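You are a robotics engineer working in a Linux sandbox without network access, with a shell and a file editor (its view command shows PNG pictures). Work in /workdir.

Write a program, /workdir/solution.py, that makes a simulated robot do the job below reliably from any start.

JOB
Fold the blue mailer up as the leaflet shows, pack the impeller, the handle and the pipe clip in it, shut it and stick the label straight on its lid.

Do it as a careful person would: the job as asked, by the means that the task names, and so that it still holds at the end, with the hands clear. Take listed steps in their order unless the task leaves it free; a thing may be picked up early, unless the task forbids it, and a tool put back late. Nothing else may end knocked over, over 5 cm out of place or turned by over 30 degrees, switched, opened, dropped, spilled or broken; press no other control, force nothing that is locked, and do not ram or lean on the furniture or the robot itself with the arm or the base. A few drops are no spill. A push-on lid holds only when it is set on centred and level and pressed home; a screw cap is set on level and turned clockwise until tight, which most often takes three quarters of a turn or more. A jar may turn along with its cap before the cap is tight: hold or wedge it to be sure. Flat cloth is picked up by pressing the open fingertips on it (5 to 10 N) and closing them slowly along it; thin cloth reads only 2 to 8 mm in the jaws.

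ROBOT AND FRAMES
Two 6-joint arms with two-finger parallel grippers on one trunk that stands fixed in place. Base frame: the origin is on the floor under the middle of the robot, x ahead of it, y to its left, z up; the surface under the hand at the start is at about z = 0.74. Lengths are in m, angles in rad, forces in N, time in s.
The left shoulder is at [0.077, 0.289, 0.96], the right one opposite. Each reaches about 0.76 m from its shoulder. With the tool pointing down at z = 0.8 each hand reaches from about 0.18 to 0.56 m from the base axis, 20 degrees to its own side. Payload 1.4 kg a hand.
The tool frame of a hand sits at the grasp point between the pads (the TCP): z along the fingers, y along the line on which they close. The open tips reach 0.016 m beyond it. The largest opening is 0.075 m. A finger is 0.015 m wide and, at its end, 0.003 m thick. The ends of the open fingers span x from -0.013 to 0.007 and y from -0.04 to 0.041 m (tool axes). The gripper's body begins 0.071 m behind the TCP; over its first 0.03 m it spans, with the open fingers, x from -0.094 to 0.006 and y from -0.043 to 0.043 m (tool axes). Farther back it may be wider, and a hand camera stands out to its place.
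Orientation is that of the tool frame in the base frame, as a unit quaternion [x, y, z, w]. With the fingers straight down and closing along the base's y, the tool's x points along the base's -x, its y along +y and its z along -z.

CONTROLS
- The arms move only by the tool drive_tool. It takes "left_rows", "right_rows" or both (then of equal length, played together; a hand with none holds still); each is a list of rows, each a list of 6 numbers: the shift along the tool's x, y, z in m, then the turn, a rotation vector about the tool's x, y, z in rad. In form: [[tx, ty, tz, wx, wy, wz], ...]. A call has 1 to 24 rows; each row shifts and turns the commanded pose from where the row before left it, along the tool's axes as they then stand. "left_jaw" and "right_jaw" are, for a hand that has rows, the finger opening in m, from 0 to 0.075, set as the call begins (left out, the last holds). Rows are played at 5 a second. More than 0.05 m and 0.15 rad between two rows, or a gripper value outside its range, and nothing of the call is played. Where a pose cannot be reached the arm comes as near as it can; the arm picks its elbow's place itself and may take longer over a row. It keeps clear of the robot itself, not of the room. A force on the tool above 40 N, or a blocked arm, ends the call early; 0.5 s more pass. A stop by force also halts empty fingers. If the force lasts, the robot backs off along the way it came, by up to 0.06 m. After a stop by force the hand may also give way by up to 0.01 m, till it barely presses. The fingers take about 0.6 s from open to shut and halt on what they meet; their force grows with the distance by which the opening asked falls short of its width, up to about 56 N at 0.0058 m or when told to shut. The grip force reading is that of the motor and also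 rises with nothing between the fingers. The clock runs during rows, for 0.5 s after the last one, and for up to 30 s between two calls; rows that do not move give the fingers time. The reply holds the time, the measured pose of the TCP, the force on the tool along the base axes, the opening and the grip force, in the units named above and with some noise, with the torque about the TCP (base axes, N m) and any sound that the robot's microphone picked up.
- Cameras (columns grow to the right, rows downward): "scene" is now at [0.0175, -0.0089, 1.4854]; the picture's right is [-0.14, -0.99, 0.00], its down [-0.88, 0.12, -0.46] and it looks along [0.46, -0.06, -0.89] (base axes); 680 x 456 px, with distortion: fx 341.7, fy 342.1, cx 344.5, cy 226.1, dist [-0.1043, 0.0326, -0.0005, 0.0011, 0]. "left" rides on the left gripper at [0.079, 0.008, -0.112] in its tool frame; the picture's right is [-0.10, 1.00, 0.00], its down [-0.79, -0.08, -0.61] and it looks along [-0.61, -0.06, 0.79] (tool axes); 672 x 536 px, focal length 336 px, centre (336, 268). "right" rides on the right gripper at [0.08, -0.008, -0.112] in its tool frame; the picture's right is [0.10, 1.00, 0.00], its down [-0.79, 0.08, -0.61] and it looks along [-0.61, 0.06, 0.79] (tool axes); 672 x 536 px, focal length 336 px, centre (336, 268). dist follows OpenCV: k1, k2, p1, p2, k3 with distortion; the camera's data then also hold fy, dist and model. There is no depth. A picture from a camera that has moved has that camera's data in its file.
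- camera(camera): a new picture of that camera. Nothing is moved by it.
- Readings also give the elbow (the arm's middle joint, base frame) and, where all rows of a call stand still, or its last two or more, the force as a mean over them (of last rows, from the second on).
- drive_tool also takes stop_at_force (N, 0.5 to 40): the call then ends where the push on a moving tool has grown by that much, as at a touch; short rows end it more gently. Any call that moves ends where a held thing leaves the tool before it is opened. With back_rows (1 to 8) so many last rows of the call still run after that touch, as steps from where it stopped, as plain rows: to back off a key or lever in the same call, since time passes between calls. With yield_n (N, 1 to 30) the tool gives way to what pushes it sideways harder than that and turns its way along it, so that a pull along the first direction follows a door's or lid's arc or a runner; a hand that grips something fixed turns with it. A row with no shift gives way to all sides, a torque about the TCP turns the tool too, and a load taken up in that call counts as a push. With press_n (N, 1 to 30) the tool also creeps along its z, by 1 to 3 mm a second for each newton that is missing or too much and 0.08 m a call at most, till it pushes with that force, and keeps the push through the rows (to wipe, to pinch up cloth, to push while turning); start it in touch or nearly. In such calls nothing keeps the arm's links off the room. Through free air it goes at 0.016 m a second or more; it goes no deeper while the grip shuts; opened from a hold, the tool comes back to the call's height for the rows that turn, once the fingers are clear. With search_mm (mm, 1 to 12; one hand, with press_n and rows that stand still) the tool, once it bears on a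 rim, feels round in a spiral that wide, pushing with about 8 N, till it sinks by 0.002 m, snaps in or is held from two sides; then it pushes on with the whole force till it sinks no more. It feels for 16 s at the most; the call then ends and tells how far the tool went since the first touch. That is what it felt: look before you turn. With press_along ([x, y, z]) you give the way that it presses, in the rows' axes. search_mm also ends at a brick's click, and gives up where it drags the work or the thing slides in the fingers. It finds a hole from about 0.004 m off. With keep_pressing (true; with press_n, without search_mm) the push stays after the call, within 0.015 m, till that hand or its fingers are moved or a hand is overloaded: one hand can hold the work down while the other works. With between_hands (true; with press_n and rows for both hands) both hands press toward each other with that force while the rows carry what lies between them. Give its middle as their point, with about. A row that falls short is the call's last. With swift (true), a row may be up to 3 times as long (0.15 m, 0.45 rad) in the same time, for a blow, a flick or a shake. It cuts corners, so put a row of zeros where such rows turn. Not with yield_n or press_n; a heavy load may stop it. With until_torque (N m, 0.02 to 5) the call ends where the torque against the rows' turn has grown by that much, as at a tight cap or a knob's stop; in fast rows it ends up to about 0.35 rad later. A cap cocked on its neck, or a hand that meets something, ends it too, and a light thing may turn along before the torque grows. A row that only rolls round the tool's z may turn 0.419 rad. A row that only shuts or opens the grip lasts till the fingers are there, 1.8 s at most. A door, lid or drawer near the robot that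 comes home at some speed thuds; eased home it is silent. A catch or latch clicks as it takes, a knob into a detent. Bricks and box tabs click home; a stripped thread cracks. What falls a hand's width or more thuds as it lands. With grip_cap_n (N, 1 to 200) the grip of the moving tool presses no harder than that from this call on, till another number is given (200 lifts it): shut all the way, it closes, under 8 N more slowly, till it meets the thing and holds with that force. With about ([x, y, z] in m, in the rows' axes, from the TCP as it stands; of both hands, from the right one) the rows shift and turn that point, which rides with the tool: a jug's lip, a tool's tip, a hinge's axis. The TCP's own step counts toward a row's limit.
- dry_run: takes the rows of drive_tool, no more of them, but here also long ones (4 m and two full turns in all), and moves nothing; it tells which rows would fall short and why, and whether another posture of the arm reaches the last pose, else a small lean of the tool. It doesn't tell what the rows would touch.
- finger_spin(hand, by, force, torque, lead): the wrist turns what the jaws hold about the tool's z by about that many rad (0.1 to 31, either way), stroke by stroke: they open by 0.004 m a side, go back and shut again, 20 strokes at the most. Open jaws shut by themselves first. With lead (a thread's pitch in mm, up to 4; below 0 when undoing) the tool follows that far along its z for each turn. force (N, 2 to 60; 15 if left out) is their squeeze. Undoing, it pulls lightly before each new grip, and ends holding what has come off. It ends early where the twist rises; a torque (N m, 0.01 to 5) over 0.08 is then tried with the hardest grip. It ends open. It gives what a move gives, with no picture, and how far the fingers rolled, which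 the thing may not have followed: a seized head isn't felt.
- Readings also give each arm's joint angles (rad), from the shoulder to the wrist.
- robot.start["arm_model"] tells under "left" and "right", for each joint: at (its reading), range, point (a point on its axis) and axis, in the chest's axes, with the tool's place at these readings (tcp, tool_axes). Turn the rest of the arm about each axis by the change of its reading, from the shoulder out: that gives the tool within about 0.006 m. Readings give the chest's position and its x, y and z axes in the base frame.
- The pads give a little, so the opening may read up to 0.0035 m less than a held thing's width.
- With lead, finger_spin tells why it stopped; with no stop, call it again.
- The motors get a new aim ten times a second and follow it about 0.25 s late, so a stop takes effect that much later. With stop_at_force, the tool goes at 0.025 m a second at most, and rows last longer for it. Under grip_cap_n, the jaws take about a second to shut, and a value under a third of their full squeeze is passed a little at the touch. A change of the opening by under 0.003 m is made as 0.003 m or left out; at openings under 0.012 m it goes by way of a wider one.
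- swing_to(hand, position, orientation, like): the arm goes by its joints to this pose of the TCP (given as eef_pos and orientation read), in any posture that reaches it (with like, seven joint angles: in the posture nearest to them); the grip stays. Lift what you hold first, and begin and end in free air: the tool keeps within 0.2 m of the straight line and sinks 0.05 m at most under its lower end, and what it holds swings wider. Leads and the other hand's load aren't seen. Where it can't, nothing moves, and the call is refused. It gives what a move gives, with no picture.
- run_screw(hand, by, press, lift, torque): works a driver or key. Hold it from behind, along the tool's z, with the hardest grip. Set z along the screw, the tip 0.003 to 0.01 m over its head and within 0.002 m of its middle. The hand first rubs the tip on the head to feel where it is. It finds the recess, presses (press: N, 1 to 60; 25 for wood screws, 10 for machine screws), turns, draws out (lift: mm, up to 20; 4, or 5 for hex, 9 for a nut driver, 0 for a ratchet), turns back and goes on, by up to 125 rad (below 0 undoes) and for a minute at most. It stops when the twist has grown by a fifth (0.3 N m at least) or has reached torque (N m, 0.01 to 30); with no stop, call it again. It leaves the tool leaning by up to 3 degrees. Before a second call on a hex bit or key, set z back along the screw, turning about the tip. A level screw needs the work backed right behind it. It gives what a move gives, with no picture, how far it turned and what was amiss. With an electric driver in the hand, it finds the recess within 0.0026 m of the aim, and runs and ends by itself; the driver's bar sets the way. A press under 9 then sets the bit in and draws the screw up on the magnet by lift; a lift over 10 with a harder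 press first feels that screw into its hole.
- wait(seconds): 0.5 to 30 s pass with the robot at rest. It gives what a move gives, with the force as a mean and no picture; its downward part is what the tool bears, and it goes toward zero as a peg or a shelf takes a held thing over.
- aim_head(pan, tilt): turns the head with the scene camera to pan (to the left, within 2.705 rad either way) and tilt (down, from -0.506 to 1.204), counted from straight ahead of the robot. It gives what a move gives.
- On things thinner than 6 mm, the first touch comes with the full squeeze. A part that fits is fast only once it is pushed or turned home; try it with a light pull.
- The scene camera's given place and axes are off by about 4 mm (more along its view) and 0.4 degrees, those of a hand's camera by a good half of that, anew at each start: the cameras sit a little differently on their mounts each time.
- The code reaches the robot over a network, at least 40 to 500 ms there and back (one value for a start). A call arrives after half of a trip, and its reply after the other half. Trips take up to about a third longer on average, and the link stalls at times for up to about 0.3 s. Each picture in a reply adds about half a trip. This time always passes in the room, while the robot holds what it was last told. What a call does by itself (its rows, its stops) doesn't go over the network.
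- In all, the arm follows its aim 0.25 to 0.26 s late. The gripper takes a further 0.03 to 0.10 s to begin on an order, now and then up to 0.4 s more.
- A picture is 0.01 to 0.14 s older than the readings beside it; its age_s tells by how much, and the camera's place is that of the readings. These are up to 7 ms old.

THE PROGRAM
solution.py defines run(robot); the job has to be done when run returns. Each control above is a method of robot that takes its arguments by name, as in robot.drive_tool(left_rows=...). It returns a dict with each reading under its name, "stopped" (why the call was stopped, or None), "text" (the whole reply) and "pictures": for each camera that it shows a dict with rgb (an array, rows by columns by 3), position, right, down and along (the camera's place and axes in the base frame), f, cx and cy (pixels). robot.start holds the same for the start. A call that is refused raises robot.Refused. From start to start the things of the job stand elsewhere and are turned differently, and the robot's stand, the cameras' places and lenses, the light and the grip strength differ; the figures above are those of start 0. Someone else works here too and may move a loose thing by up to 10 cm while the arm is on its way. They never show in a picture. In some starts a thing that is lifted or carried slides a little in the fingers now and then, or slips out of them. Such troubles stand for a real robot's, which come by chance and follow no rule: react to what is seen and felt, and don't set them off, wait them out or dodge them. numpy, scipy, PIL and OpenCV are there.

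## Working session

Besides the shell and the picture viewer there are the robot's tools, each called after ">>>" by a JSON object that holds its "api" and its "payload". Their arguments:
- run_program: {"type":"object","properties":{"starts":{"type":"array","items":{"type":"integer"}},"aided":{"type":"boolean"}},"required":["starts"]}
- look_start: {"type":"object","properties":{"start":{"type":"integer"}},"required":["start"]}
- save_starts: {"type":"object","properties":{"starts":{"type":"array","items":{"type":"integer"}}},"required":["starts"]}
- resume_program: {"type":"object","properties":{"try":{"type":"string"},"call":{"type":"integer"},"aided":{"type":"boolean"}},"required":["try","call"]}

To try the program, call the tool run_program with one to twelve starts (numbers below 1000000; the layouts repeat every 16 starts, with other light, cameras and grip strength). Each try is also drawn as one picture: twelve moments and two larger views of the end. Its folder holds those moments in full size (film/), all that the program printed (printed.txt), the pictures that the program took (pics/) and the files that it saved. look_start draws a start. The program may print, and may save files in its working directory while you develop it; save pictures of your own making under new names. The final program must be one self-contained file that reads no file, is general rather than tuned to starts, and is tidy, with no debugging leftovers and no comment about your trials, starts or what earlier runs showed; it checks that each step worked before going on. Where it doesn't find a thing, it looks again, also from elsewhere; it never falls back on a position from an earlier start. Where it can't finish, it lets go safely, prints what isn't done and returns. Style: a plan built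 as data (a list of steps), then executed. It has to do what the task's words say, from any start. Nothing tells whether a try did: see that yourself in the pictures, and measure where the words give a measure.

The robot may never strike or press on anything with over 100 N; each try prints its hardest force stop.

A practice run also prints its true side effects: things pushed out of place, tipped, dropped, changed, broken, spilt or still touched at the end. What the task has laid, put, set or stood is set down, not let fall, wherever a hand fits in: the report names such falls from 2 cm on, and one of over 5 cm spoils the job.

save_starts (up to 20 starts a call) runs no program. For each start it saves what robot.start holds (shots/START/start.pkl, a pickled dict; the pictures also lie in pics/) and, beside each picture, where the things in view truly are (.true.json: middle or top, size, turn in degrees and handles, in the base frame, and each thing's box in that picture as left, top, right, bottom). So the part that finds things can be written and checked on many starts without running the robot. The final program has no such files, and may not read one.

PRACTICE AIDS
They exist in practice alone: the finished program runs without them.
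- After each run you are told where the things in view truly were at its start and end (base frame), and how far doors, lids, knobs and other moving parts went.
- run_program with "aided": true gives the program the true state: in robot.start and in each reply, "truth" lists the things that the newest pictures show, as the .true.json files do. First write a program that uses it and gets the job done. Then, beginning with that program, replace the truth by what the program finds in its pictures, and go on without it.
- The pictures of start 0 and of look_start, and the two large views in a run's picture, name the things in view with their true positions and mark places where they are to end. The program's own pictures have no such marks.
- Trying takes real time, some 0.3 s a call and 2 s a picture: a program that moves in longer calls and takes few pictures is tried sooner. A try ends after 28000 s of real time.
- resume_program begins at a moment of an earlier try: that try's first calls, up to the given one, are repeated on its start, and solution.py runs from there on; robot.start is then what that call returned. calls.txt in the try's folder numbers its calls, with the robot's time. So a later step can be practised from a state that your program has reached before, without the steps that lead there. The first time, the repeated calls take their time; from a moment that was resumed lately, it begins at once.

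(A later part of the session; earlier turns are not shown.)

```bash
cd /workdir/src; cat f_fold.py
```

```text
# ---------------------------------------------------------------- folding

ELASTIC, KEPT = 13, 0.63
YIELD = {"front": 0.14, "back": 0.14, "lid": 0.13, "tuck": 0.12}


def settles(top):
    """The angle that a crease keeps after it was held at top degrees."""
    return max(0, KEPT * (top - ELASTIC))


def raised(target, mm):
    return pose(UP * mm * MM) @ target


def beside(rig, hand, target, x, y, z):
    """The target shifted along the mailer's axes, by mm, with y counted toward the hand's own side."""
    return pose(rig.along(x, SIGN[hand] * y, z) * MM) @ target


def park(rig, hand):
    """Take a hand up, and out of the head camera's way."""
    here = rig.arms[hand].goal
    if here[2, 3] < 0.9:
        rig.move(hand, raised(here, (0.9 - here[2, 3]) / MM))
    rig.travel(hand, pose((0.3, SIGN[hand] * 0.42, 1.05), aim(hand, -20, 25)))


def is_down(rig, hand):
    return rig.where(hand)[2] < 100


def hold(rig, hand, x, y, attitude, force=24, z=3, over=None):
    """Press the card to the table. A hand that is over it already needs no new look."""
    def place(up):
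        return rig.spot(hand, x, y, z + up, *attitude)

    if over is None:
        rig.move(hand, [place(125 - z), place(42)], jaw=0)
        rig.look(hand)
    else:
        rig.move(hand, place(over))
    rig.move(hand, place(7), settle=2)
    rig.move(hand, place(0), step=3, force=-4 * UP)
    rig.move(hand, place(0), force=-force * UP)
    rig.mailer.shaken(1.5, 0.5)
    rig.show("hold", hand)


def let_go(rig, hand, rise=100):
    here = rig.arms[hand].goal
    rig.move(hand, here, force=-4 * UP)
    rig.move(hand, raised(here, 12), step=4)
    rig.move(hand, raised(here, rise))
    rig.mailer.shaken(2, 0.7)


class Arc:
    """The way of a fingertip round a crease: x, y on the flat blank, off mm outside the card."""

    def __init__(self, rig, hand, name, x, y, off, attitude):
        self.rig, self.hand, self.name, self.attitude = rig, hand, name, attitude
        self.local = np.array([x, y, -off]) * MM
        panel = PANELS[name]
        self.out = np.cross(UP, panel.axis)
        self.radius = (self.local - panel.point) @ self.out
        self.bias = np.zeros(3)

    def place(self, degrees, beyond=0):
        point = carry(self.rig.mailer.posed(self.name, degrees), self.local + self.out * beyond * MM)
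        axes = aim(self.hand, *self.attitude(degrees)) if callable(self.attitude) else self.attitude
        return pose(point + self.bias, self.rig.mailer.frame[:3, :3] @ axes)

    def push(self, degrees, inward=0):
        axes = self.rig.mailer.posed(self.name, degrees)[:3, :3]
        torque = YIELD.get(self.name, 0.045) * np.clip(degrees / ELASTIC, 0, 1)
        return axes @ (UP * torque / self.radius - self.out * inward)

    def polar(self):
        """How far the fingertip is beyond its place (mm), and the crease's angle that it stands for."""
        tip = carry(inverse(self.rig.mailer.posed(self.name, 0)), self.rig.arms[self.hand].tip[:3, 3] - self.bias)
        tip -= PANELS[self.name].point
        angle = (np.arctan2(tip[2], tip @ self.out) - np.arctan2(self.local[2], self.radius)) / DEG
        return (np.hypot(tip[2], tip @ self.out) - np.hypot(self.local[2], self.radius)) / MM, (angle + 90) % 360 - 90

    def follow(self, start, top, inward=0, stride=22):
        """Push the panel round to top degrees, making up for the arm's give on the way."""
        shift, aimed, now = np.zeros(3), start, start
        for _ in range(int((top - start) / stride) + 7):
            angles = np.linspace(aimed, min(top, now + np.clip(0.6 * (top - now), 5, stride)), 5)[1:]
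            aimed = angles[-1]
            self.rig.move(self.hand, [pose(shift) @ self.place(a) for a in angles], step=6,
                          force=[self.push(a, inward) for a in angles])
            miss = (self.place(aimed) - self.rig.arms[self.hand].tip)[:3, 3]
            if inward:
                radial = self.rig.mailer.posed(self.name, aimed)[:3, :3] @ self.out
                miss -= radial * (miss @ radial)
            shift = np.clip(shift + 0.7 * miss, -0.025, 0.025)
            beyond, now = self.polar()
            self.rig.mailer.expect(self.name, now, 8)
            if VERBOSE: self.rig.call('camera',camera=self.hand); self.rig.show(f"   arc {aimed:.0f} now {now:.0f} b{beyond:.0f}", self.hand)
            if now > top - 1.5 or beyond < -12:
                break
        self.rig.show(f"  arc {aimed:.0f} now {now:.0f} b{beyond:.0f} shift{shift*1e3}", self.hand)
        return now

    def back_to(self, start, end):
        angles = np.linspace(start, end, 2 + int(abs(start - end) / 8))[1:]
        self.rig.mailer.expect(self.name, max(end, settles(start)), 8)
        self.rig.move(self.hand, [self.place(a) for a in angles], step=10)


VERBOSE = 0


def prise_wing(rig, hand, press=7):
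    """Lift a lid wing by pressing on its edge, so that it stays a little off the table."""
    wing = hand + " wing"
    if rig.mailer.angle("back") > 12:
        return
    hold(rig, OTHER[hand], 140, 10, (60, 30, 0))
    arc = Arc(rig, hand, wing, 192, SIGN[hand] * 135.7, 0, aim(hand, 0, 18))
    for top in (21, 25, 30, 35):
        rig.move(hand, [raised(arc.place(0, 10), 70), raised(arc.place(0, 10), 20)], jaw=0, settle=1)
        rig.look(hand)
        rig.move(hand, raised(arc.place(0, 7), 5), settle=2)
        rig.move(hand, raised(arc.place(0, 7), -1), step=2, force=-2 * UP)
        ramp = np.linspace(0.15, 1, 7)
        rig.move(hand, [raised(arc.place(0, 7 - 9 * k), -1) for k in ramp],
                 force=[arc.push(0, press * k) - 2 * UP for k in ramp])
        arc.bias = (rig.arms[hand].tip - arc.place(0))[:3, 3] + UP * 1.5 * MM
        rig.show("edge", hand)
        reached = arc.follow(0, top, press, 12)
        arc.bias = np.zeros(3)
        rig.wait(2)
        rig.move(hand, [arc.place(reached - 3, 16), scoop(rig, hand, 186, 152, 28, 66)], step=7, jaw=0)
        rig.mailer.shaken(2, 1)
        kept = rig.measure(wing, 8, -2, 30, hand, "scene")
        if kept is not None and kept > 5.5:
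            return let_go(rig, OTHER[hand], 40)
    raise Trouble("the lid's wing doesn't come off the table")


def scoop(rig, hand, x, y, z, side):
    """The pose that has the tip of the open hand's lower pad at this place."""
    return rig.spot(hand, x, y, z, 0, 18, side) @ pose((0, -SIGN[hand] * 37.5 * MM, 0))


def lift_back(rig, hand):
    """Slide the lower finger under the wing and the lid, and lift them till the back wall keeps an angle."""
    s = SIGN[hand]
    if rig.mailer.angle("back") > 12:
        return
    hold(rig, OTHER[hand], 22, 22, (90, 12, -34), over=20)
    rig.move(hand, scoop(rig, hand, 186, 152, 22, 66), jaw=75, settle=1)
    rig.look(hand)
    rig.move(hand, scoop(rig, hand, 186, 146, 7, 66), settle=2)
    rig.move(hand, [scoop(rig, hand, 186, y, z, 66) for y, z in ((144, 2), (120, 2))], step=4, force=-1.5 * UP)
    rig.call("camera", camera=hand); rig.show("in", hand)
    rig.move(hand, [scoop(rig, hand, 186, y, z, 67) for y, z in ((105, 6), (85, 8), (64, 9))], step=5,
             force=[rig.along(0, -s * f, 0.5) for f in (0.5, 1, 1.5)])
    rig.call("camera", camera=hand); rig.show("root", hand)
    angles = np.array([10, 20, 32, 44, 54])
    arc = [scoop(rig, hand, 56.5 + 130 * cos(a), 64, 130 * sin(a), min(84, 67 + a)) for a in angles]
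    rig.move(hand, arc, step=6, force=[rig.along(-sin(a), -s * 0.5, cos(a)) * min(1.3, a / 12) for a in angles])
    rig.call("camera", camera=hand); rig.show("up", hand)
    rig.wait(3)
    rig.move(hand, [arc[2], scoop(rig, hand, 182, 70, 28, 76), scoop(rig, hand, 182, 165, 28, 72)], step=10)
    rig.mailer.shaken(3, 1.5)
    rig.mailer.expect("lid", 2, 3)
    rig.mailer.expect(hand + " wing", 8, 4)
    kept = rig.measure("back", 21, 0, 45, "scene", hand)
    if kept is None or kept < 12:
        raise Trouble("the back wall doesn't come off the table")


def behind_lid(rig, hand, lean):
    """Put the fingertips behind the tuck flap, from the side. Returns their way round the back crease."""
    def attitude(a):
        return np.interp(a, [90, 140], [0, 12]), np.interp(a, [90, 140], [lean, 8]), np.interp(a, [90, 140], [72, 52])

    arc = Arc(rig, hand, "back", 258, SIGN[hand] * 58, 15, attitude)
    start = rig.mailer.angle("back") - 2
    rig.move(hand, [beside(rig, hand, arc.place(start), -20, 110, 30), beside(rig, hand, arc.place(start), 0, 36, 16)],
             jaw=0, settle=1)
    rig.look(hand)
    rig.move(hand, arc.place(start), step=10, settle=1)
    return arc, start


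def leave_lid(rig, hand, arc, reached):
    """Let the back wall spring back, and see where it stays."""
    arc.back_to(reached, 72)
    rig.move(hand, [beside(rig, hand, arc.place(72), 0, 75, 30), rig.spot(hand, 30, 230, 190, 0, 10, 40)])
    rig.mailer.expect("lid", 1, 3)
    return rig.measure("back", 86, 60, 102, "scene", hand)


def raise_back(rig, hand):
    """Push the back wall upright by the tuck flap, lay it over the base and press its crease."""
    other, s = OTHER[hand], SIGN[hand]
    if is_down(rig, other):
        arc, start = behind_lid(rig, hand, 15)
        arc.back_to(arc.follow(start, 92, stride=25), 40)
        let_go(rig, other, 50)
        hold(rig, other, 20, 148, (0, 4, 25), force=18)
        start = 40
    else:
        hold(rig, other, 20, 148, (0, 4, 25), force=18)
        arc, start = behind_lid(rig, hand, 15)
    arc.follow(start, 142, stride=25)
    way = [Arc(rig, hand, "back", x, s * y, off, aim(hand, *posture)) for x, y, off, posture in
           ((225, 52, 10, (25, 8, 40)), (185, 46, 6, (45, 10, 25)), (150, 42, 4, (65, 12, 10)), (112, 40, 3, (75, 12, 0)))]
    root = way[-1]
    rig.move(hand, [part.place(a) for part, a in zip(way, (140, 137, 135, 133))], step=10,
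             force=[part.push(135) for part in way])
    press = 3
    for _ in range(7):
        rig.move(hand, root.place(147), step=3, force=press * root.push(147) * root.radius / YIELD["back"], rest=8)
        rig.show(f"press {press:.1f} polar {root.polar()[1]:.1f}", hand)
        press = np.clip(press + 0.3 * (148 - root.polar()[1]), 2, 12)
    rig.move(hand, [part.place(125) for part in (*way[::-1], arc)], step=12)
    for side in HANDS:
        rig.mailer.expect(side + " back ear", -8, 5)
    kept = leave_lid(rig, hand, arc, 125)
    let_go(rig, other, 110)
    if kept is None or kept < 78:
        raise Trouble("the back wall doesn't stay upright")


def flatten_wing(rig, hand):
    """Pinch the wing and the lid together, so that the wing clears the side wall later on."""
    def place(out):
        grip = pose(np.array([190, SIGN[hand] * (68 + out), out / 12]) * MM, about("y", 90) @ aim(hand, 90, 55))
        return rig.mailer.poses["lid"] @ grip

    rig.move(hand, [raised(place(110), 30), place(85)], jaw=50, settle=1)
    rig.look(hand)
    rig.move(hand, place(0), step=12, settle=1)
    rig.move(hand, place(0), jaw=0, rest=8)
    rig.call("camera", camera=hand); rig.show("pinched", hand)
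    rig.move(hand, place(0), jaw=40, rest=3)
    rig.move(hand, [place(85), raised(place(120), 30)], step=15)
    rig.mailer.shaken(2, 1)
    rig.mailer.expect("back", rig.mailer.angle("back"), 4)
    rig.measure(hand + " wing", 4, -8, 20, hand, "scene")


def right_back(rig, hand):
    """Undo the lean that the back wall has taken."""
    for top in (103, 110):
        if rig.mailer.angle("back") < (86 if top < 105 else 82):
            arc, start = behind_lid(rig, hand, 25)
            leave_lid(rig, hand, arc, arc.follow(start, top))


def grip_place(hand, y, radius, lean):
    """The fingertips' pose on the flat front wall, for a grip from its free edge."""
    return pose(np.array([-56.5 - radius, SIGN[hand] * y, 0]) * MM, about("y", -90) @ aim(hand, 90, lean))


def swing_front(rig, hand, grip, start, end, press=3):
    """Turn the gripped front wall about its crease, the table bearing the base."""
    angles = np.linspace(start, end, 2 + int(abs(end - start) / 8))[1:]
    rig.move(hand, [rig.mailer.posed("front", a) @ grip for a in angles], force=-press * UP, step=10)
    rig.mailer.expect("front", end, 3)


def raise_front(rig, hand):
    """Rock the blank back by its lid, take the front wall out of the air and fold it on the table."""
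    other, back = OTHER[hand], rig.mailer.angle("back")
    if rig.mailer.angle("front") > 40:
        return
    lid = Arc(rig, other, "back", 222, SIGN[other] * 10, -5, lambda a: (35, 45, -20))
    grip = grip_place(hand, 45, 36, 32)
    fork = pose(rig.along(-12, 0, 15) * MM) @ rig.mailer.posed("front", 58) @ grip
    rig.move(other, [raised(lid.place(back + 24), 10), lid.place(back + 7)], settle=1)
    rig.move(hand, [pose(rig.along(-32, -SIGN[other] * 20, 50) * MM) @ fork, pose(rig.along(-32, 0, 12) * MM) @ fork], jaw=56, settle=1)
    rig.look(hand)
    rig.move(other, [lid.place(back - a, -a / 4) for a in (0, 10, 20, 30, 40)], step=7)
    rig.call("camera", camera=hand); rig.show("tipped", other)
    rig.move(hand, fork, step=8, settle=1)
    rig.call("camera", camera=hand); rig.show("fork", hand)
    rig.move(hand, fork, jaw=18)
    rig.move(other, [lid.place(back - a) for a in (30, 15, 0, -12)], step=12)
    rig.move(hand, fork, jaw=0, rest=4)
    rig.call("camera", camera=hand); rig.show("shut", hand)
    rig.move(other, rig.spot(other, 40, 210, 200, 0, 10, 30))
    rig.move(hand, rig.mailer.posed("front", 58) @ grip, force=-3 * UP, step=5)
    rig.call("camera", camera=hand); rig.show("down", hand)
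    swing_front(rig, hand, grip, 58, 102)
    rig.wait(5)
    rig.call("camera", camera="scene"); rig.show("over", hand)
    swing_front(rig, hand, grip, 102, 60, 1)
    rig.move(hand, rig.arms[hand].goal, jaw=30, rest=3)
    rig.mailer.shaken(10, 4)
    rig.mailer.expect("back", back - 16, 6)
    kept = rig.measure("front", 55, -5, 80, "scene", hand)
    if kept is None or kept < 40:
        raise Trouble("the front wall doesn't stay up")


def hold_front(rig, hand, y=25, lean=35):
    """Take the front wall by its faces and hold it upright on the table."""
    grip, start = grip_place(hand, y, 38, lean), max(58, rig.mailer.angle("front"))

    def place(back):
        return rig.mailer.posed("front", start) @ grip @ pose((0, 0, -back * MM))

    rig.move(hand, place(55), jaw=40, settle=1)
    rig.look(hand)
    rig.move(hand, place(0), step=10, settle=1)
    rig.move(hand, place(0), jaw=0, rest=4)
    if rig.arms[hand].jaw < MM:
        raise Trouble("the fingers have missed the front wall")
    swing_front(rig, hand, grip, start, 85, 4)
    bear_down(rig, hand, 10)
    rig.mailer.shaken(4, 2)
    rig.mailer.expect("front", 85, 3)
    rig.look(hand)
    rig.look("scene")
    rig.mailer.ride(hand)
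    rig.show("held", hand)


def survey(rig, hand):
    """Take the hand's camera over its side of the box."""
    rig.move(hand, rig.spot(hand, -8, 100, 135, 90, 12, -10))


def fold_ear(rig, hand, wall):
    """Swing an ear into the box and on, until it rests along the side."""
    def attitude(b):
        if wall == "front":
            return np.interp(b, [0, 30], [75, 90]), 50, np.interp(b, [0, 30, 125, 150], [-12, 0, 0, 8])
        return np.interp(b, [30, 100], [0, -25]), np.interp(b, [30, 100], [7, 0]), np.interp(b, [30, 100], [54, 62])

    arc = Arc(rig, hand, f"{hand} {wall} ear", -92 if wall == "front" else 76, SIGN[hand] * 122, 6, attitude)
    top, kept = 148, rig.mailer.angle(arc.name)
    if kept > 80:
        return
    rig.mailer.expect(arc.name, kept, 4)
    for _ in range(3):
        start = min(40, kept - 24)
        rig.move(hand, [beside(rig, hand, arc.place(start), 0, 48, up) for up in (80, 15)], jaw=0, settle=1)
        rig.look(hand)
        rig.move(hand, arc.place(start), step=10, settle=1)
        reached = arc.follow(start, top)
        rig.wait(6)
        arc.back_to(reached, 60)
        rig.move(hand, [raised(arc.place(55, 30), 10), raised(arc.place(55, 55), 60)])
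        survey(rig, hand)
        rig.mailer.shaken(2, 1)
        rig.mailer.expect("back", rig.mailer.angle("back"), 8)
        kept = rig.measure(arc.name, settles(reached), -12, 110, hand, "scene")
        if kept is None:
            kept = settles(reached)
        if kept > 80:
            return
        top = min(160, reached + 8)
    raise Trouble(f"the {arc.name} springs back to {kept:.0f} degrees")


def bear_down(rig, hand, force):
    rig.move(hand, rig.arms[hand].goal, force=-force * UP)


def astride(rig, hand, y, z, jaw, side):
    """The pose that has the outer of the two fingertips at y, z beside the box."""
    place = rig.spot(hand, np.interp(z, [20, 55], [23, -4]), y, z, 0, np.interp(z, [20, 55], [46, 36]), side)
    return place @ pose((0, -SIGN[hand] * jaw / 2 * MM, 0))


WIPE = ((57, 48, 26, 4), (56, 38, 14, 4), (50, 34, 2, 4), (40, 32, 0, 3.5), (28, 30, 0, 3), (20, 30, 0, 2.5), (19, 30, 0, 2))


def wipe_wall(rig, hand):
    """With the outer finger backing the outer wall, wipe the inner wall down and against it."""
    shift, arm = np.zeros(3), rig.arms[hand]
    for z, jaw, side, inward in WIPE:
        target = astride(rig, hand, 91, z, jaw, side)
        rig.move(hand, pose(shift) @ target, step=4, swing=4, force=rig.along(0, -SIGN[hand] * inward, -inward), jaw=jaw)
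        miss = (target - arm.tip)[:3, 3]
        shift = np.clip(shift + 0.6 * (miss - rig.along(0, 1, 0) * (miss @ rig.along(0, 1, 0))), -0.02, 0.02)
        rig.call("camera", camera=hand); rig.show(f"wipe {z} {jaw} {shift*1e3}", hand)


def leave_wall(rig, hand):
    rig.move(hand, astride(rig, hand, 104, 36, 50, 5), jaw=50, step=6)
    rig.move(hand, [astride(rig, hand, y, z, 75, side) for y, z, side in ((115, 56, 25), (145, 56, 50), (185, 90, 55))],
             jaw=75, step=12)
    rig.call("camera", camera=hand); rig.show(f"left", hand)


def curl_wall(rig, hand, edge, roll):
    """Raise a side's outer wall and roll its inner wall over the ears."""
    s, other, inner = SIGN[hand], OTHER[hand], hand + " inner"
    held, frame = rig.arms[other].goal, rig.mailer.frame

    def rolled(degrees):
        return frame @ pivot(np.array([0, -s * edge * MM, 0]), (s * degrees * DEG, 0, 0)) @ inverse(frame) @ held

    def finger(total, jaw, lean, side):
        """The pose that has the inner finger on the inner wall, at total degrees from flat."""
        curl = max(0, total - 90) / 2
        point = carry(rig.mailer.posed(inner, curl, curl, min(90, total)), np.array([-4, s * 203, -3]) * MM)
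        axes = rig.mailer.frame[:3, :3] @ aim(hand, 0, lean, side)
        return pose(point + axes[:, 1] * s * (jaw / 2 + 2) * MM, axes)

    if rig.mailer.angle(hand + " top") + rig.mailer.angle(inner) > 45:
        rig.move(hand, [astride(rig, hand, 185, z, 60, 52) for z in (110, 50)], jaw=60, settle=1)
        rig.look(hand)
        return rig.move(hand, [astride(rig, hand, y, z, 60, side) for y, z, side in ((140, 46, 48), (115, 54, 42), (92, 57, 36))],
                        step=6, force=rig.along(0, -s * 1.5, -0.5))
    rig.move(hand, rig.spot(hand, 0, 250, 50, 0, 15, 64), jaw=0, settle=1)
    rig.look(hand)
    bear_down(rig, other, 3)
    rig.mailer.ride(None)
    grip = rig.arms[other].q
    rig.move(other, [rolled(roll * k / 3) for k in (1, 2, 3)], force=-2 * UP, swing=3)
    rig.move(hand, rig.spot(hand, 0, 185, 46, 0, 15, 64), step=12)
    rig.move(other, [rolled(roll * k / 3) for k in (2, 1, 0)], force=-4 * UP, swing=3)
    rig.mailer.holder, rig.mailer.held_at = other, grip
    bear_down(rig, other, 8)
    rig.mailer.shaken(3, 1)
    rig.move(hand, [finger(a, 0, lean, side) for a, lean, side in ((35, 15, 64), (50, 20, 64), (70, 30, 60), (88, 36, 55))],
             step=9, force=rig.along(0, -s * 0.7, 0.5))
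    rig.call("camera", camera=hand); rig.show("up", hand)
    rig.move(hand, finger(100, 60, 36, 52), jaw=60, step=10)
    rig.move(hand, [finger(130, 60, 36, 45), finger(158, 60, 36, 36)], step=6, force=rig.along(0, -s * 1.5, -1))


def lock_wall(rig, hand):
    """Pinch the inner wall to the outer one, and ease the pinch while the palm presses the ridge home."""
    arm = rig.arms[hand]
    clicks = rig.clicks
    for down in (20, 27, 33):
        rig.move(hand, arm.tip, jaw=0, grip_cap_n=32, force=rig.along(0, -SIGN[hand], 1), rest=9)
        rig.call("camera", camera=hand); rig.show(f"close", hand)
        seat = raised(arm.tip, -6)
        rig.move(hand, [seat] * 3, force=[-down * k * UP for k in (0.3, 0.7, 1)], contact=PALM, rest=4)
        rig.show(f"press {down}", hand)
        rig.move(hand, seat, force=-down * UP, contact=PALM, jaw=13, grip_cap_n=200, rest=5)
        rig.call("camera", camera=hand); rig.show(f"eased", hand)
        rig.move(hand, raised(seat, 8), jaw=20)
        if rig.clicks >= clicks + 2:
            break
    else:
        leave_wall(rig, hand)
        for name in ("outer", "top", "inner"):
            rig.mailer.expect(f"{hand} {name}", settles(90), 10)
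        raise Trouble(f"the tabs of the {hand} wall didn't click")
    for name, degrees in (("outer", 90), ("top", 90), ("inner", 90), ("front ear", 90), ("back ear", 90)):
        rig.mailer.expect(f"{hand} {name}", degrees, 1)
    for name in ("front", "back"):
        rig.mailer.expect(name, 88.5, 1.5)


def hold_wall(rig, hand):
    """Hold the box by a locked side wall, which the fingers may be astride already."""
    if rig.mailer.holder == hand:
        return
    if not is_down(rig, hand):
        return grip_wall(rig, hand)
    rig.mailer.ride(None)
    rig.move(hand, raised(rig.arms[hand].tip, 5), jaw=7, rest=5)
    bear_down(rig, hand, 4)
    rig.mailer.ride(hand)
    rig.show("wall held", hand)


def let_wall_go(rig, hand):
    if not is_down(rig, hand):
        return
    if rig.mailer.holder == hand:
        rig.mailer.ride(None)
    here = rig.arms[hand].tip
    rig.move(hand, here, jaw=32, rest=3)
    rig.move(hand, raised(here, 22), step=6)
    rig.move(hand, [beside(rig, hand, here, -25, 0, 66), beside(rig, hand, here, -50, 110, 120)], step=15)
    rig.mailer.shaken(4, 2)


def let_front_go(rig, hand):
    here = rig.arms[hand].goal
    if not is_down(rig, hand):
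        return
    rig.move(hand, here, jaw=30, rest=3)
    rig.move(hand, [here @ pose((0, 0, -0.06)), rig.spot(hand, -20, 170, 150, 80, 15, -10)])
    rig.mailer.shaken(4, 2)
    rig.mailer.expect("front", 86, 3)
    rig.look(hand)
    rig.look("scene")


def carry_box(rig, hand, x, y, yaw=0):
    """Slide the held box to a place on the table."""
    for _ in range(2):
        change = pose((x, y, TABLE), about("z", yaw)) @ inverse(rig.mailer.frame)
        rig.move(hand, raised(change @ rig.arms[hand].goal, 2), step=10, swing=4, loaded=True)
        rig.move(hand, raised(rig.arms[hand].goal, -2), force=-8 * UP, loaded=True)
        rig.mailer.shaken(3, 1.5)
        rig.look("scene")
        rig.show("carried", hand)
        if np.hypot(*(rig.mailer.x[:2] - (x, y))) < 0.012 and abs(rig.mailer.x[2] / DEG - yaw) < 4:
            return
    if np.any(np.greater(off_by(rig.mailer.frame, pose((x, y, TABLE), about("z", yaw))), (25, 8))):
        raise Trouble("the box doesn't go along with the hand")
```

```bash
cd /workdir/src; cat g_parts.py g_shove.py
```

```text
# ---------------------------------------------------------------- the parts

class Handling:
    """How the left hand takes a part (mm, degrees, in the part's frame), and where it goes in the mailer."""

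    def __init__(self, at, heading, width, lean, home, tilt, turns):
        self.width, self.lean, self.turns, self.jaw = width, lean, turns, min(75, width + 29)
        self.grips = [pose((0, at * MM, 0), about("z", heading + flip)) for flip in (0, 180)]
        self.round = len(turns) > 3
        self.home = pose(np.multiply(home[:3], MM), about("z", home[3]) @ about("x", tilt)) @ inverse(self.grips[0])


HANDLING = {
    "impeller": Handling(0, 0, 53, 24, (-14, -30, 8, 0), -12, range(0, 360, 30)),
    "handle": Handling(9.5, 0, 11, 20, (41, 0, 13, -90), 27, (0, 25, -25)),
    "pipe clip": Handling(2.5, -90, 41, 24, (-13, 36, 7, 0), 10, (0, 18, -18)),
}
CLEAR_OF_FOLDING = 0.345
SHELF = [(x, y) for y in (0.41, 0.51) for x in (0.44, 0.34, 0.54)]


def on_table(part):
    return pose((*part.pose[:2, 3], TABLE), part.pose[:3, :3])


def outline_of(part, place):
    return carry(place, np.vstack([outline for outline, _ in part.shapes]))


def to_other_parts(rig, part, points):
    others = np.vstack([outline_of(other, on_table(other)) for other in rig.parts.values() if other is not part])
    return cdist(points[:, :2], others[:, :2]).min()


def is_packed(rig, part):
    return np.all(np.abs(carry(inverse(rig.mailer.frame), part.pose[:3, 3])[:2]) < (0.05, 0.075))


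def seen_inside(rig, part):
    """Look down into the open box for a part."""
    for x, y in ((-18, 10), (-10, -25), (-18, 45)):
        rig.move("left", [rig.spot("left", x, y + out, 150, 90, 10, 0) for out in (150 * (rig.where("left")[1] > 150), 0)], jaw=75)
        if part.search(rig.picture("left"), rig.mailer.x[:2], 0.07, 0.45) and is_packed(rig, part):
            return True
    return False


def find_part(rig, part):
    """Look for a part with the head's camera, then with the left hand's from several places."""
    if part.search(rig.picture("scene"), (0.42, 0.15), (0.27, 0.42)):
        return
    if rig.mailer.angle("left outer") > 80 and seen_inside(rig, part):
        return
    for least, (x, y) in product((0.72, 0.55), ((0.4, 0.3), (0.3, 0.1), (0.5, 0.1), (0.5, 0.45), (0.3, 0.45))):
        rig.travel("left", pose((x, y, 1.02), aim("left", 60, 0)), jaw=75)
        if part.search(rig.picture("left"), (x, y), 0.16, least):
            return
    raise Trouble(f"the {part.name} is nowhere to be seen")


def carried(start, end, rise):
    """The way of the fingertips with a part between two places. The hand turns by the front."""
    first, last = (np.arctan2(-m[1, 0], -m[0, 0]) for m in (start, end))
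    middle = pose((start + end)[:3, 3] / 2, turn(UP * (last - first) / 2) @ start[:3, :3])
    return [raised(place, rise) for place in (start, middle, end)]


def plan_carry(rig, part, places, leans):
    """The grip on a part, and one of the places for it, that leave the arm most room; or None."""
    how, options = HANDLING[part.name], []

    def room(place, jaw):
        return rig.room("left", [raised(place, 100), place], jaw,
                        lambda points, k: rig.mailer.distance(points) + 0.012 + (k == 0))[-1]

    for grip, lean in product(how.grips, leans):
        grip = grip @ pose(axes=aim("left", 0, lean))
        fingers = np.outer((1, -1), (0, how.jaw / 2 + 3, 0)) * MM
        for yaw in how.turns:
            start = on_table(part) @ pivot(grip[:3, 3], UP * yaw * DEG) @ grip
            tips = carry(start, fingers)
            spare = min(room(start, how.jaw), to_other_parts(rig, part, tips) - 0.003, rig.mailer.distance(tips).min() + 0.003, 0.015)
            cost = 2e-4 * abs(lean - leans[0]) + 0.002 * start[0, 0] + (0 if how.round else 6e-4 * abs(yaw))
            if spare > 0:
                options.append((spare - cost, len(options), start, grip))
    for *_, start, grip in sorted(options, reverse=True):
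        for place in places:
            if room(place @ grip, how.width + 9) > 0:
                return start, place @ grip
    return None


def pick_up(rig, part, plan):
    """Grip the part where it lies now. Returns the fingertips' pose at its new place, or None if it can't go there."""
    how, arm = HANDLING[part.name], rig.arms["left"]
    for _ in range(4):
        chosen, before = plan(), on_table(part)
        if chosen is None:
            return None
        start, end = chosen
        rig.travel("left", raised(start, 100), jaw=how.jaw, settle=1)
        view = rig.picture("left")
        if not (part.search(view, before[:2, 3], 0.03, 0.65) or part.search(view, before[:2, 3], 0.14)):
            part.pose = None
            raise Trouble(f"the {part.name} isn't where it was")
        if how.round:
            part.pose[:3, :3] = before[:3, :3]
        rig.show(f"  seen {part.score:.2f} {(part.pose-before)[:2,3]*1e3} {off_by(on_table(part), before)[1]:.0f} {rig.part(part)}")
        if np.all(np.less(off_by(on_table(part), before), (20, 15))):
            break
    start, part.pose = on_table(part) @ inverse(before) @ start, None
    rig.move("left", raised(start, 24), step=15, settle=1)
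    rig.move("left", [raised(start, 5), start], step=5, force=[(0, 0, 0), -UP], settle=1)
    rig.move("left", start, jaw=0, grip_cap_n=22, force=-UP, rest=9)
    rig.call("camera", camera="left"); rig.show(f"  gripped {(arm.tip-start)[:3,3]*1e3} j{arm.jaw*1e3:.1f}/{arm.squeeze:.0f} {rig.part(part)}")
    if not -6 < arm.jaw / MM - how.width < 15:
        raise Trouble(f"the fingers have missed the {part.name}")
    rig.taken_from = start
    return end


def set_down(rig, end):
    arm = rig.arms["left"]
    rig.move("left", raised(end, 12), step=10, settle=2, loaded=True)
    rig.move("left", [raised(end, 3), raised(end, -1)], step=3, force=[(0, 0, 0), -3 * UP], loaded=True)
    rig.call("camera", camera="left"); rig.show(f"  down {(arm.tip-end)[:3,3]*1e3} j{arm.jaw*1e3:.1f}/{arm.squeeze:.0f} {rig.part(rig.last)}")
    rig.taken_from = None
    rig.move("left", end, jaw=min(75, arm.jaw / MM + 9), grip_cap_n=200, rest=4)


def shelve(rig, name):
    """Set a part down aside, turned the way that suits packing."""
    part, how = rig.parts[name], HANDLING[name]
    places = []
    for (x, y), facing in product(SHELF, (30, 100)):
        grip = pose((x, y, TABLE), about("z", facing))
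        place = grip @ inverse(how.grips[0])
        if to_other_parts(rig, part, outline_of(part, place)) > 0.03:
            if rig.room("left", [raised(grip @ pose(axes=aim("left", 0, how.lean)), up) for up in (100, 0)], how.jaw)[-1] > 0.008:
                places.append(place)
    end = pick_up(rig, part, lambda: plan_carry(rig, part, places, (15, 0, 30, -15)))
    if end is None:
        raise Trouble(f"the left hand can't reach the {name}")
    way = carried(rig.arms["left"].goal, end, 32)
    rig.move("left", way[0], step=8, loaded=True)
    rig.move("left", way[1:], step=22, swing=7, loaded=True)
    set_down(rig, end)
    rig.move("left", raised(end, 100), step=15)
    if not part.search(rig.picture("left"), end[:2, 3], 0.05, 0.6):
        raise Trouble(f"the {name} isn't where it was set down")
    rig.show(f"  shelved {part.score:.2f} {rig.part(part)}")


def clear_away(rig, name):
    part = rig.parts[name]
    if part.pose is None:
        find_part(rig, part)
    if outline_of(part, on_table(part))[:, 1].min() < CLEAR_OF_FOLDING:
        shelve(rig, name)


def pack(rig, name):
    """Set a part down on the mailer's floor."""
    part, how = rig.parts[name], HANDLING[name]

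    def plan():
        return plan_carry(rig, part, [rig.mailer.frame @ how.home], [how.lean])

    if part.pose is None:
        find_part(rig, part)
    if is_packed(rig, part):
        return
    end = pick_up(rig, part, plan)
    if end is None:
        shelve(rig, name)
        end = pick_up(rig, part, plan)
    if end is None:
        raise Trouble(f"the left hand can't take the {name} into the mailer")
    local = inverse(rig.mailer.frame) @ end

    def place(up):
        inward = (local[:3, 3] - (-0.035, 0, 0)) * (1, 1, 0) * np.interp(up, [12, 80], [0, 0.5])
        return raised(rig.mailer.frame @ pose(-inward) @ local, up)

    gate = beside(rig, "left", place(80), -15, 240 - local[1, 3] / MM, 0)
    way = carried(rig.arms["left"].goal, raised(gate, -45), 45)
    rig.move("left", way[0], step=10, loaded=True)
    rig.move("left", [*way[1:], place(80)], step=22, swing=7, settle=1, loaded=True)
    rig.look("left")
    rig.show(f"  over {rig.part(part)}", "left")
    rig.move("left", [place(76), place(38)], step=10, settle=1, loaded=True)
    set_down(rig, place(0))
    rig.move("left", [place(38), place(90)], step=12)
    rig.mailer.shaken(4, 2)
    view = rig.picture("left")
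    rig.mailer.update(view)
    found = part.search(view, place(0)[:2, 3], 0.04, 0.45) or seen_inside(rig, part)
    rig.show(f"  packed {found} {part.score:.2f} {rig.part(part)}")
    rig.move("left", raised(gate, 20))
    if not (found and is_packed(rig, part)):
        raise Trouble(f"the {name} doesn't show in the box")


# ---------------------------------------------------------------- sliding the mailer

NEAREST, FARTHEST, LEFTMOST, ON_TABLE = 0.11, 0.63, 0.37, 0.27
SPOTS = [(0, 0, LID_TOP), (30, 0, 3), (180, 0, 3), (0, 122, 3), (0, -122, 3), (-20, 0, 3), (-90, 0, 3)]
EDGES = [((x, s * y, z), (nx, s * ny, 0)) for s in (1, -1) for x, y, z, nx, ny in (
    (52, 205, 0, 1, 0), (-52, 205, 0, -1, 0), (256, 72.6, 0, 0, 1), (190, 135.7, 0, 0, 1), (-83, 137, 0, 0, 1),
    (58, 72, 50, 1, 0), (-58, 72, 50, -1, 0), (42, 90, 50, 0, 1), (-42, 90, 50, 0, 1))]


def to_feeder(rig, points, k=0):
    local = carry(inverse(rig.label.pose), points) - ((OVERHANG + 60) * MM, 0, -0.05)
    return np.linalg.norm(np.maximum(np.abs(local) - (0.06, 0.06, 0.05), 0), axis=1)


def wide_of_robot(points, k):
    """The distance from the robot's plinth, less what the arm gives when it presses."""
    return np.linalg.norm(np.maximum(points[:, ::2] - PLINTH - (0, 0.02), 0), axis=1) - 0.015


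def on_card(rig, point):
    return rig.mailer.distance(carry(rig.mailer.frame, np.multiply([point], MM)))[0] < 0.005


def footing(rig):
    """In the mailer's frame: its rim, the middle of its weight, and the radius at which it rubs on the table."""
    poses = panel_poses(np.eye(4), rig.mailer.creases)
    corners = [carry(poses[name], panel.corners) for name, panel in PANELS.items()]
    areas = [cv2.contourArea(panel.corners[:, :2].astype(np.float32)) for panel in PANELS.values()]
    middle = np.average([points.mean(0) for points in corners], 0, areas) * (1, 1, 0)
    low = np.array([point for point in np.vstack(corners) if point[2] < 0.008])
    rim = np.vstack([carry(poses[name], panel.rim[::4, :3]) for name, panel in PANELS.items()])
    return rim, middle, np.linalg.norm(low - middle, axis=1).mean()


def trespass(rig, rim):
    """By how much the card is too near the robot, the leaflet, the parts or the feeder."""
    return max(0, NEAREST - rim[:, 0].min(), rim[:, 0].max() - FARTHEST, rim[:, 1].max() - LEFTMOST,
               0.015 - to_feeder(rig, rim).min())


def follow(rig, frames, points, press):
    """The hand, and its poses, that keep up longest with points (mm) of the mailer as it goes through the frames."""
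    best = (0, 0, None, [])
    for lean, heading, hand in product((15, 0, 30), (0, 30, -30, 60, 90, -60), HANDS):
        path = [pose(carry(frame, np.multiply(point, MM)), aim(hand, heading, lean)) for frame, point in zip(frames, points)]
        room = rig.room(hand, [raised(path[0], 90), *path], 0, partial(to_feeder, rig), wide_of_robot,
                        lambda balls, k: rig.mailer.distance(balls, frames[max(0, k - 1)]) + 0.004 * (press < 5))[1:]
        n = int((room > 0.002).sum())
        if n and (n, room[n - 1]) > best[:2]:
            best = (n, room[n - 1], hand, path[:n])
            if n == len(frames) and room[-1] > 0.008:
                break
    return best[2:]


def plan_push(rig, goal):
    """A push at an edge that turns the mailer toward the goal's heading: hand, path, press, frames. Or None."""
    frame, (rim, middle, radius) = rig.mailer.frame, footing(rig)
    wanted = turn_of(goal @ inverse(frame))[2]
    angles = np.linspace(0, wanted, 2 + int(abs(wanted) / 0.1))[:11]
    options, best = [], (0, None)

    def cost(place, angle):
        return abs(wanted - angle) / DEG + 40 * np.linalg.norm(carry(place, middle) - carry(goal, middle))

    for point, out in EDGES:
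        lever = np.cross(out, np.multiply(point, MM) - middle)[2]
        if lever * wanted > 0 and on_card(rig, point):
            hub = middle + np.cross(out, UP) * radius ** 2 / lever
            frames = [frame @ pivot(hub, UP * angle) for angle in angles]
            faults = [trespass(rig, carry(place, rim)) + max(0, ON_TABLE - carry(place, np.multiply(point, MM))[0]) * 9
                      for place in frames]
            gains = [cost(frame, 0) - cost(*pair) for pair in zip(frames, angles)] - 1000 * np.maximum.accumulate(faults)
            options.append((gains.max(), point, out, frames[:gains.argmax() + 1], gains))
    for most, point, out, frames, gains in sorted(options, key=lambda option: -option[0]):
        if most > best[0]:
            press, gaps = (0, (26, 8)) if point[2] else (4, (17, 5))
            frames = [frame, *frames]
            hand, path = follow(rig, frames, [point + np.multiply(out, gaps[k > 0]) for k in range(len(frames))], press)
            if len(path) > 2 and gains[len(path) - 2] > best[0]:
                best = gains[len(path) - 2], (hand, path, press, frames[:len(path)])
    return best[1]


def plan_drag(rig, goal):
    """A drag with the fingertips pressed on the card that takes its middle to the goal's. As plan_push."""
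    rim, middle, _ = footing(rig)
    start, best = rig.mailer.frame, (None, [], 0, [])
    frames = [start, *between(start, pose(carry(goal, middle) - carry(start, middle)) @ start, 0.03, 1)]
    gap = min(0.015, to_feeder(rig, carry(start, rim)).min() - MM)
    for frame in frames:
        while to_feeder(rig, carry(frame, rim)).min() < gap:
            frame[1, 3] += 0.005
    for spot in SPOTS:
        if on_card(rig, spot) and carry(start, np.multiply(spot, MM))[0] > ON_TABLE and len(best[1]) < len(frames):
            hand, path = follow(rig, frames, [spot] * len(frames), 12)
            if len(path) > max(1, len(best[1])):
                way = (path[-1] - path[0])[:3, 3]
                path[-1] = pose(way * (0.08 + 0.003 / np.linalg.norm(way))) @ path[-1]
                best = hand, path, 12, frames[:len(path)]
    return best if best[0] else None


def stroke(rig, hand, path, press, frames):
    """Come down where the path begins and follow it, pressing down; then see where the mailer has got to."""
    arm = rig.arms[hand]
    rig.show(f"stroke {hand} {press} {carry(inverse(frames[0]),path[0][:3,3])*1e3} {path[0][:3,2]*10} to {frames[-1][:2,3]*1e3} {turn_of(frames[-1])[2]/DEG:.0f}")
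    rig.travel(hand, raised(path[0], 90), jaw=0)
    rig.look(hand)
    path = [rig.mailer.frame @ inverse(frames[0]) @ place for place in path]
    rig.move(hand, raised(path[0], 9), step=15, settle=1)
    rig.move(hand, [path[0]] * 2, step=3, force=np.outer((min(press, 4), press), -UP))
    ways = np.diff([place[:3, 3] for place in path], axis=0)
    ways /= np.linalg.norm(ways, axis=1)[:, None]
    rig.move(hand, path[1:], step=10, force=min(press * 0.6, 4) * ways - press * UP)
    rig.show(f"  end {(arm.tip-arm.goal)[:3,3]*1e3}")
    rig.mailer.x[PLACE] = *frames[-1][:2, 3], turn_of(frames[-1])[2]
    here = pose(arm.tip[:3, 3], arm.goal[:3, :3])
    rig.move(hand, [here, pose(0.012 * UP - 0.008 * ways[-1] * (press < 5)) @ here], step=4, force=[-press / 4 * UP, (0, 0, 0)])
    park(rig, hand)
    rig.find_again(0.03, 12)
    rig.show("shoved")


def shove(rig, x, y, yaw, within=(12, 3)):
    """Slide the mailer to a place on the table, to within so many mm and degrees."""
    goal = pose((x, y, TABLE), about("z", yaw))
    for _ in range(14):
        middle = pose(footing(rig)[1])
        away, turned = np.greater(off_by(rig.mailer.frame @ middle, goal @ middle), within)
        chosen = (turned and plan_push(rig, goal)) or (away and plan_drag(rig, goal))
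        if not chosen:
            break
        stroke(rig, *chosen)
    if np.any(np.greater(off_by(rig.mailer.frame, goal), np.multiply(within, 2))):
        raise Trouble("the mailer doesn't slide to its place")
```

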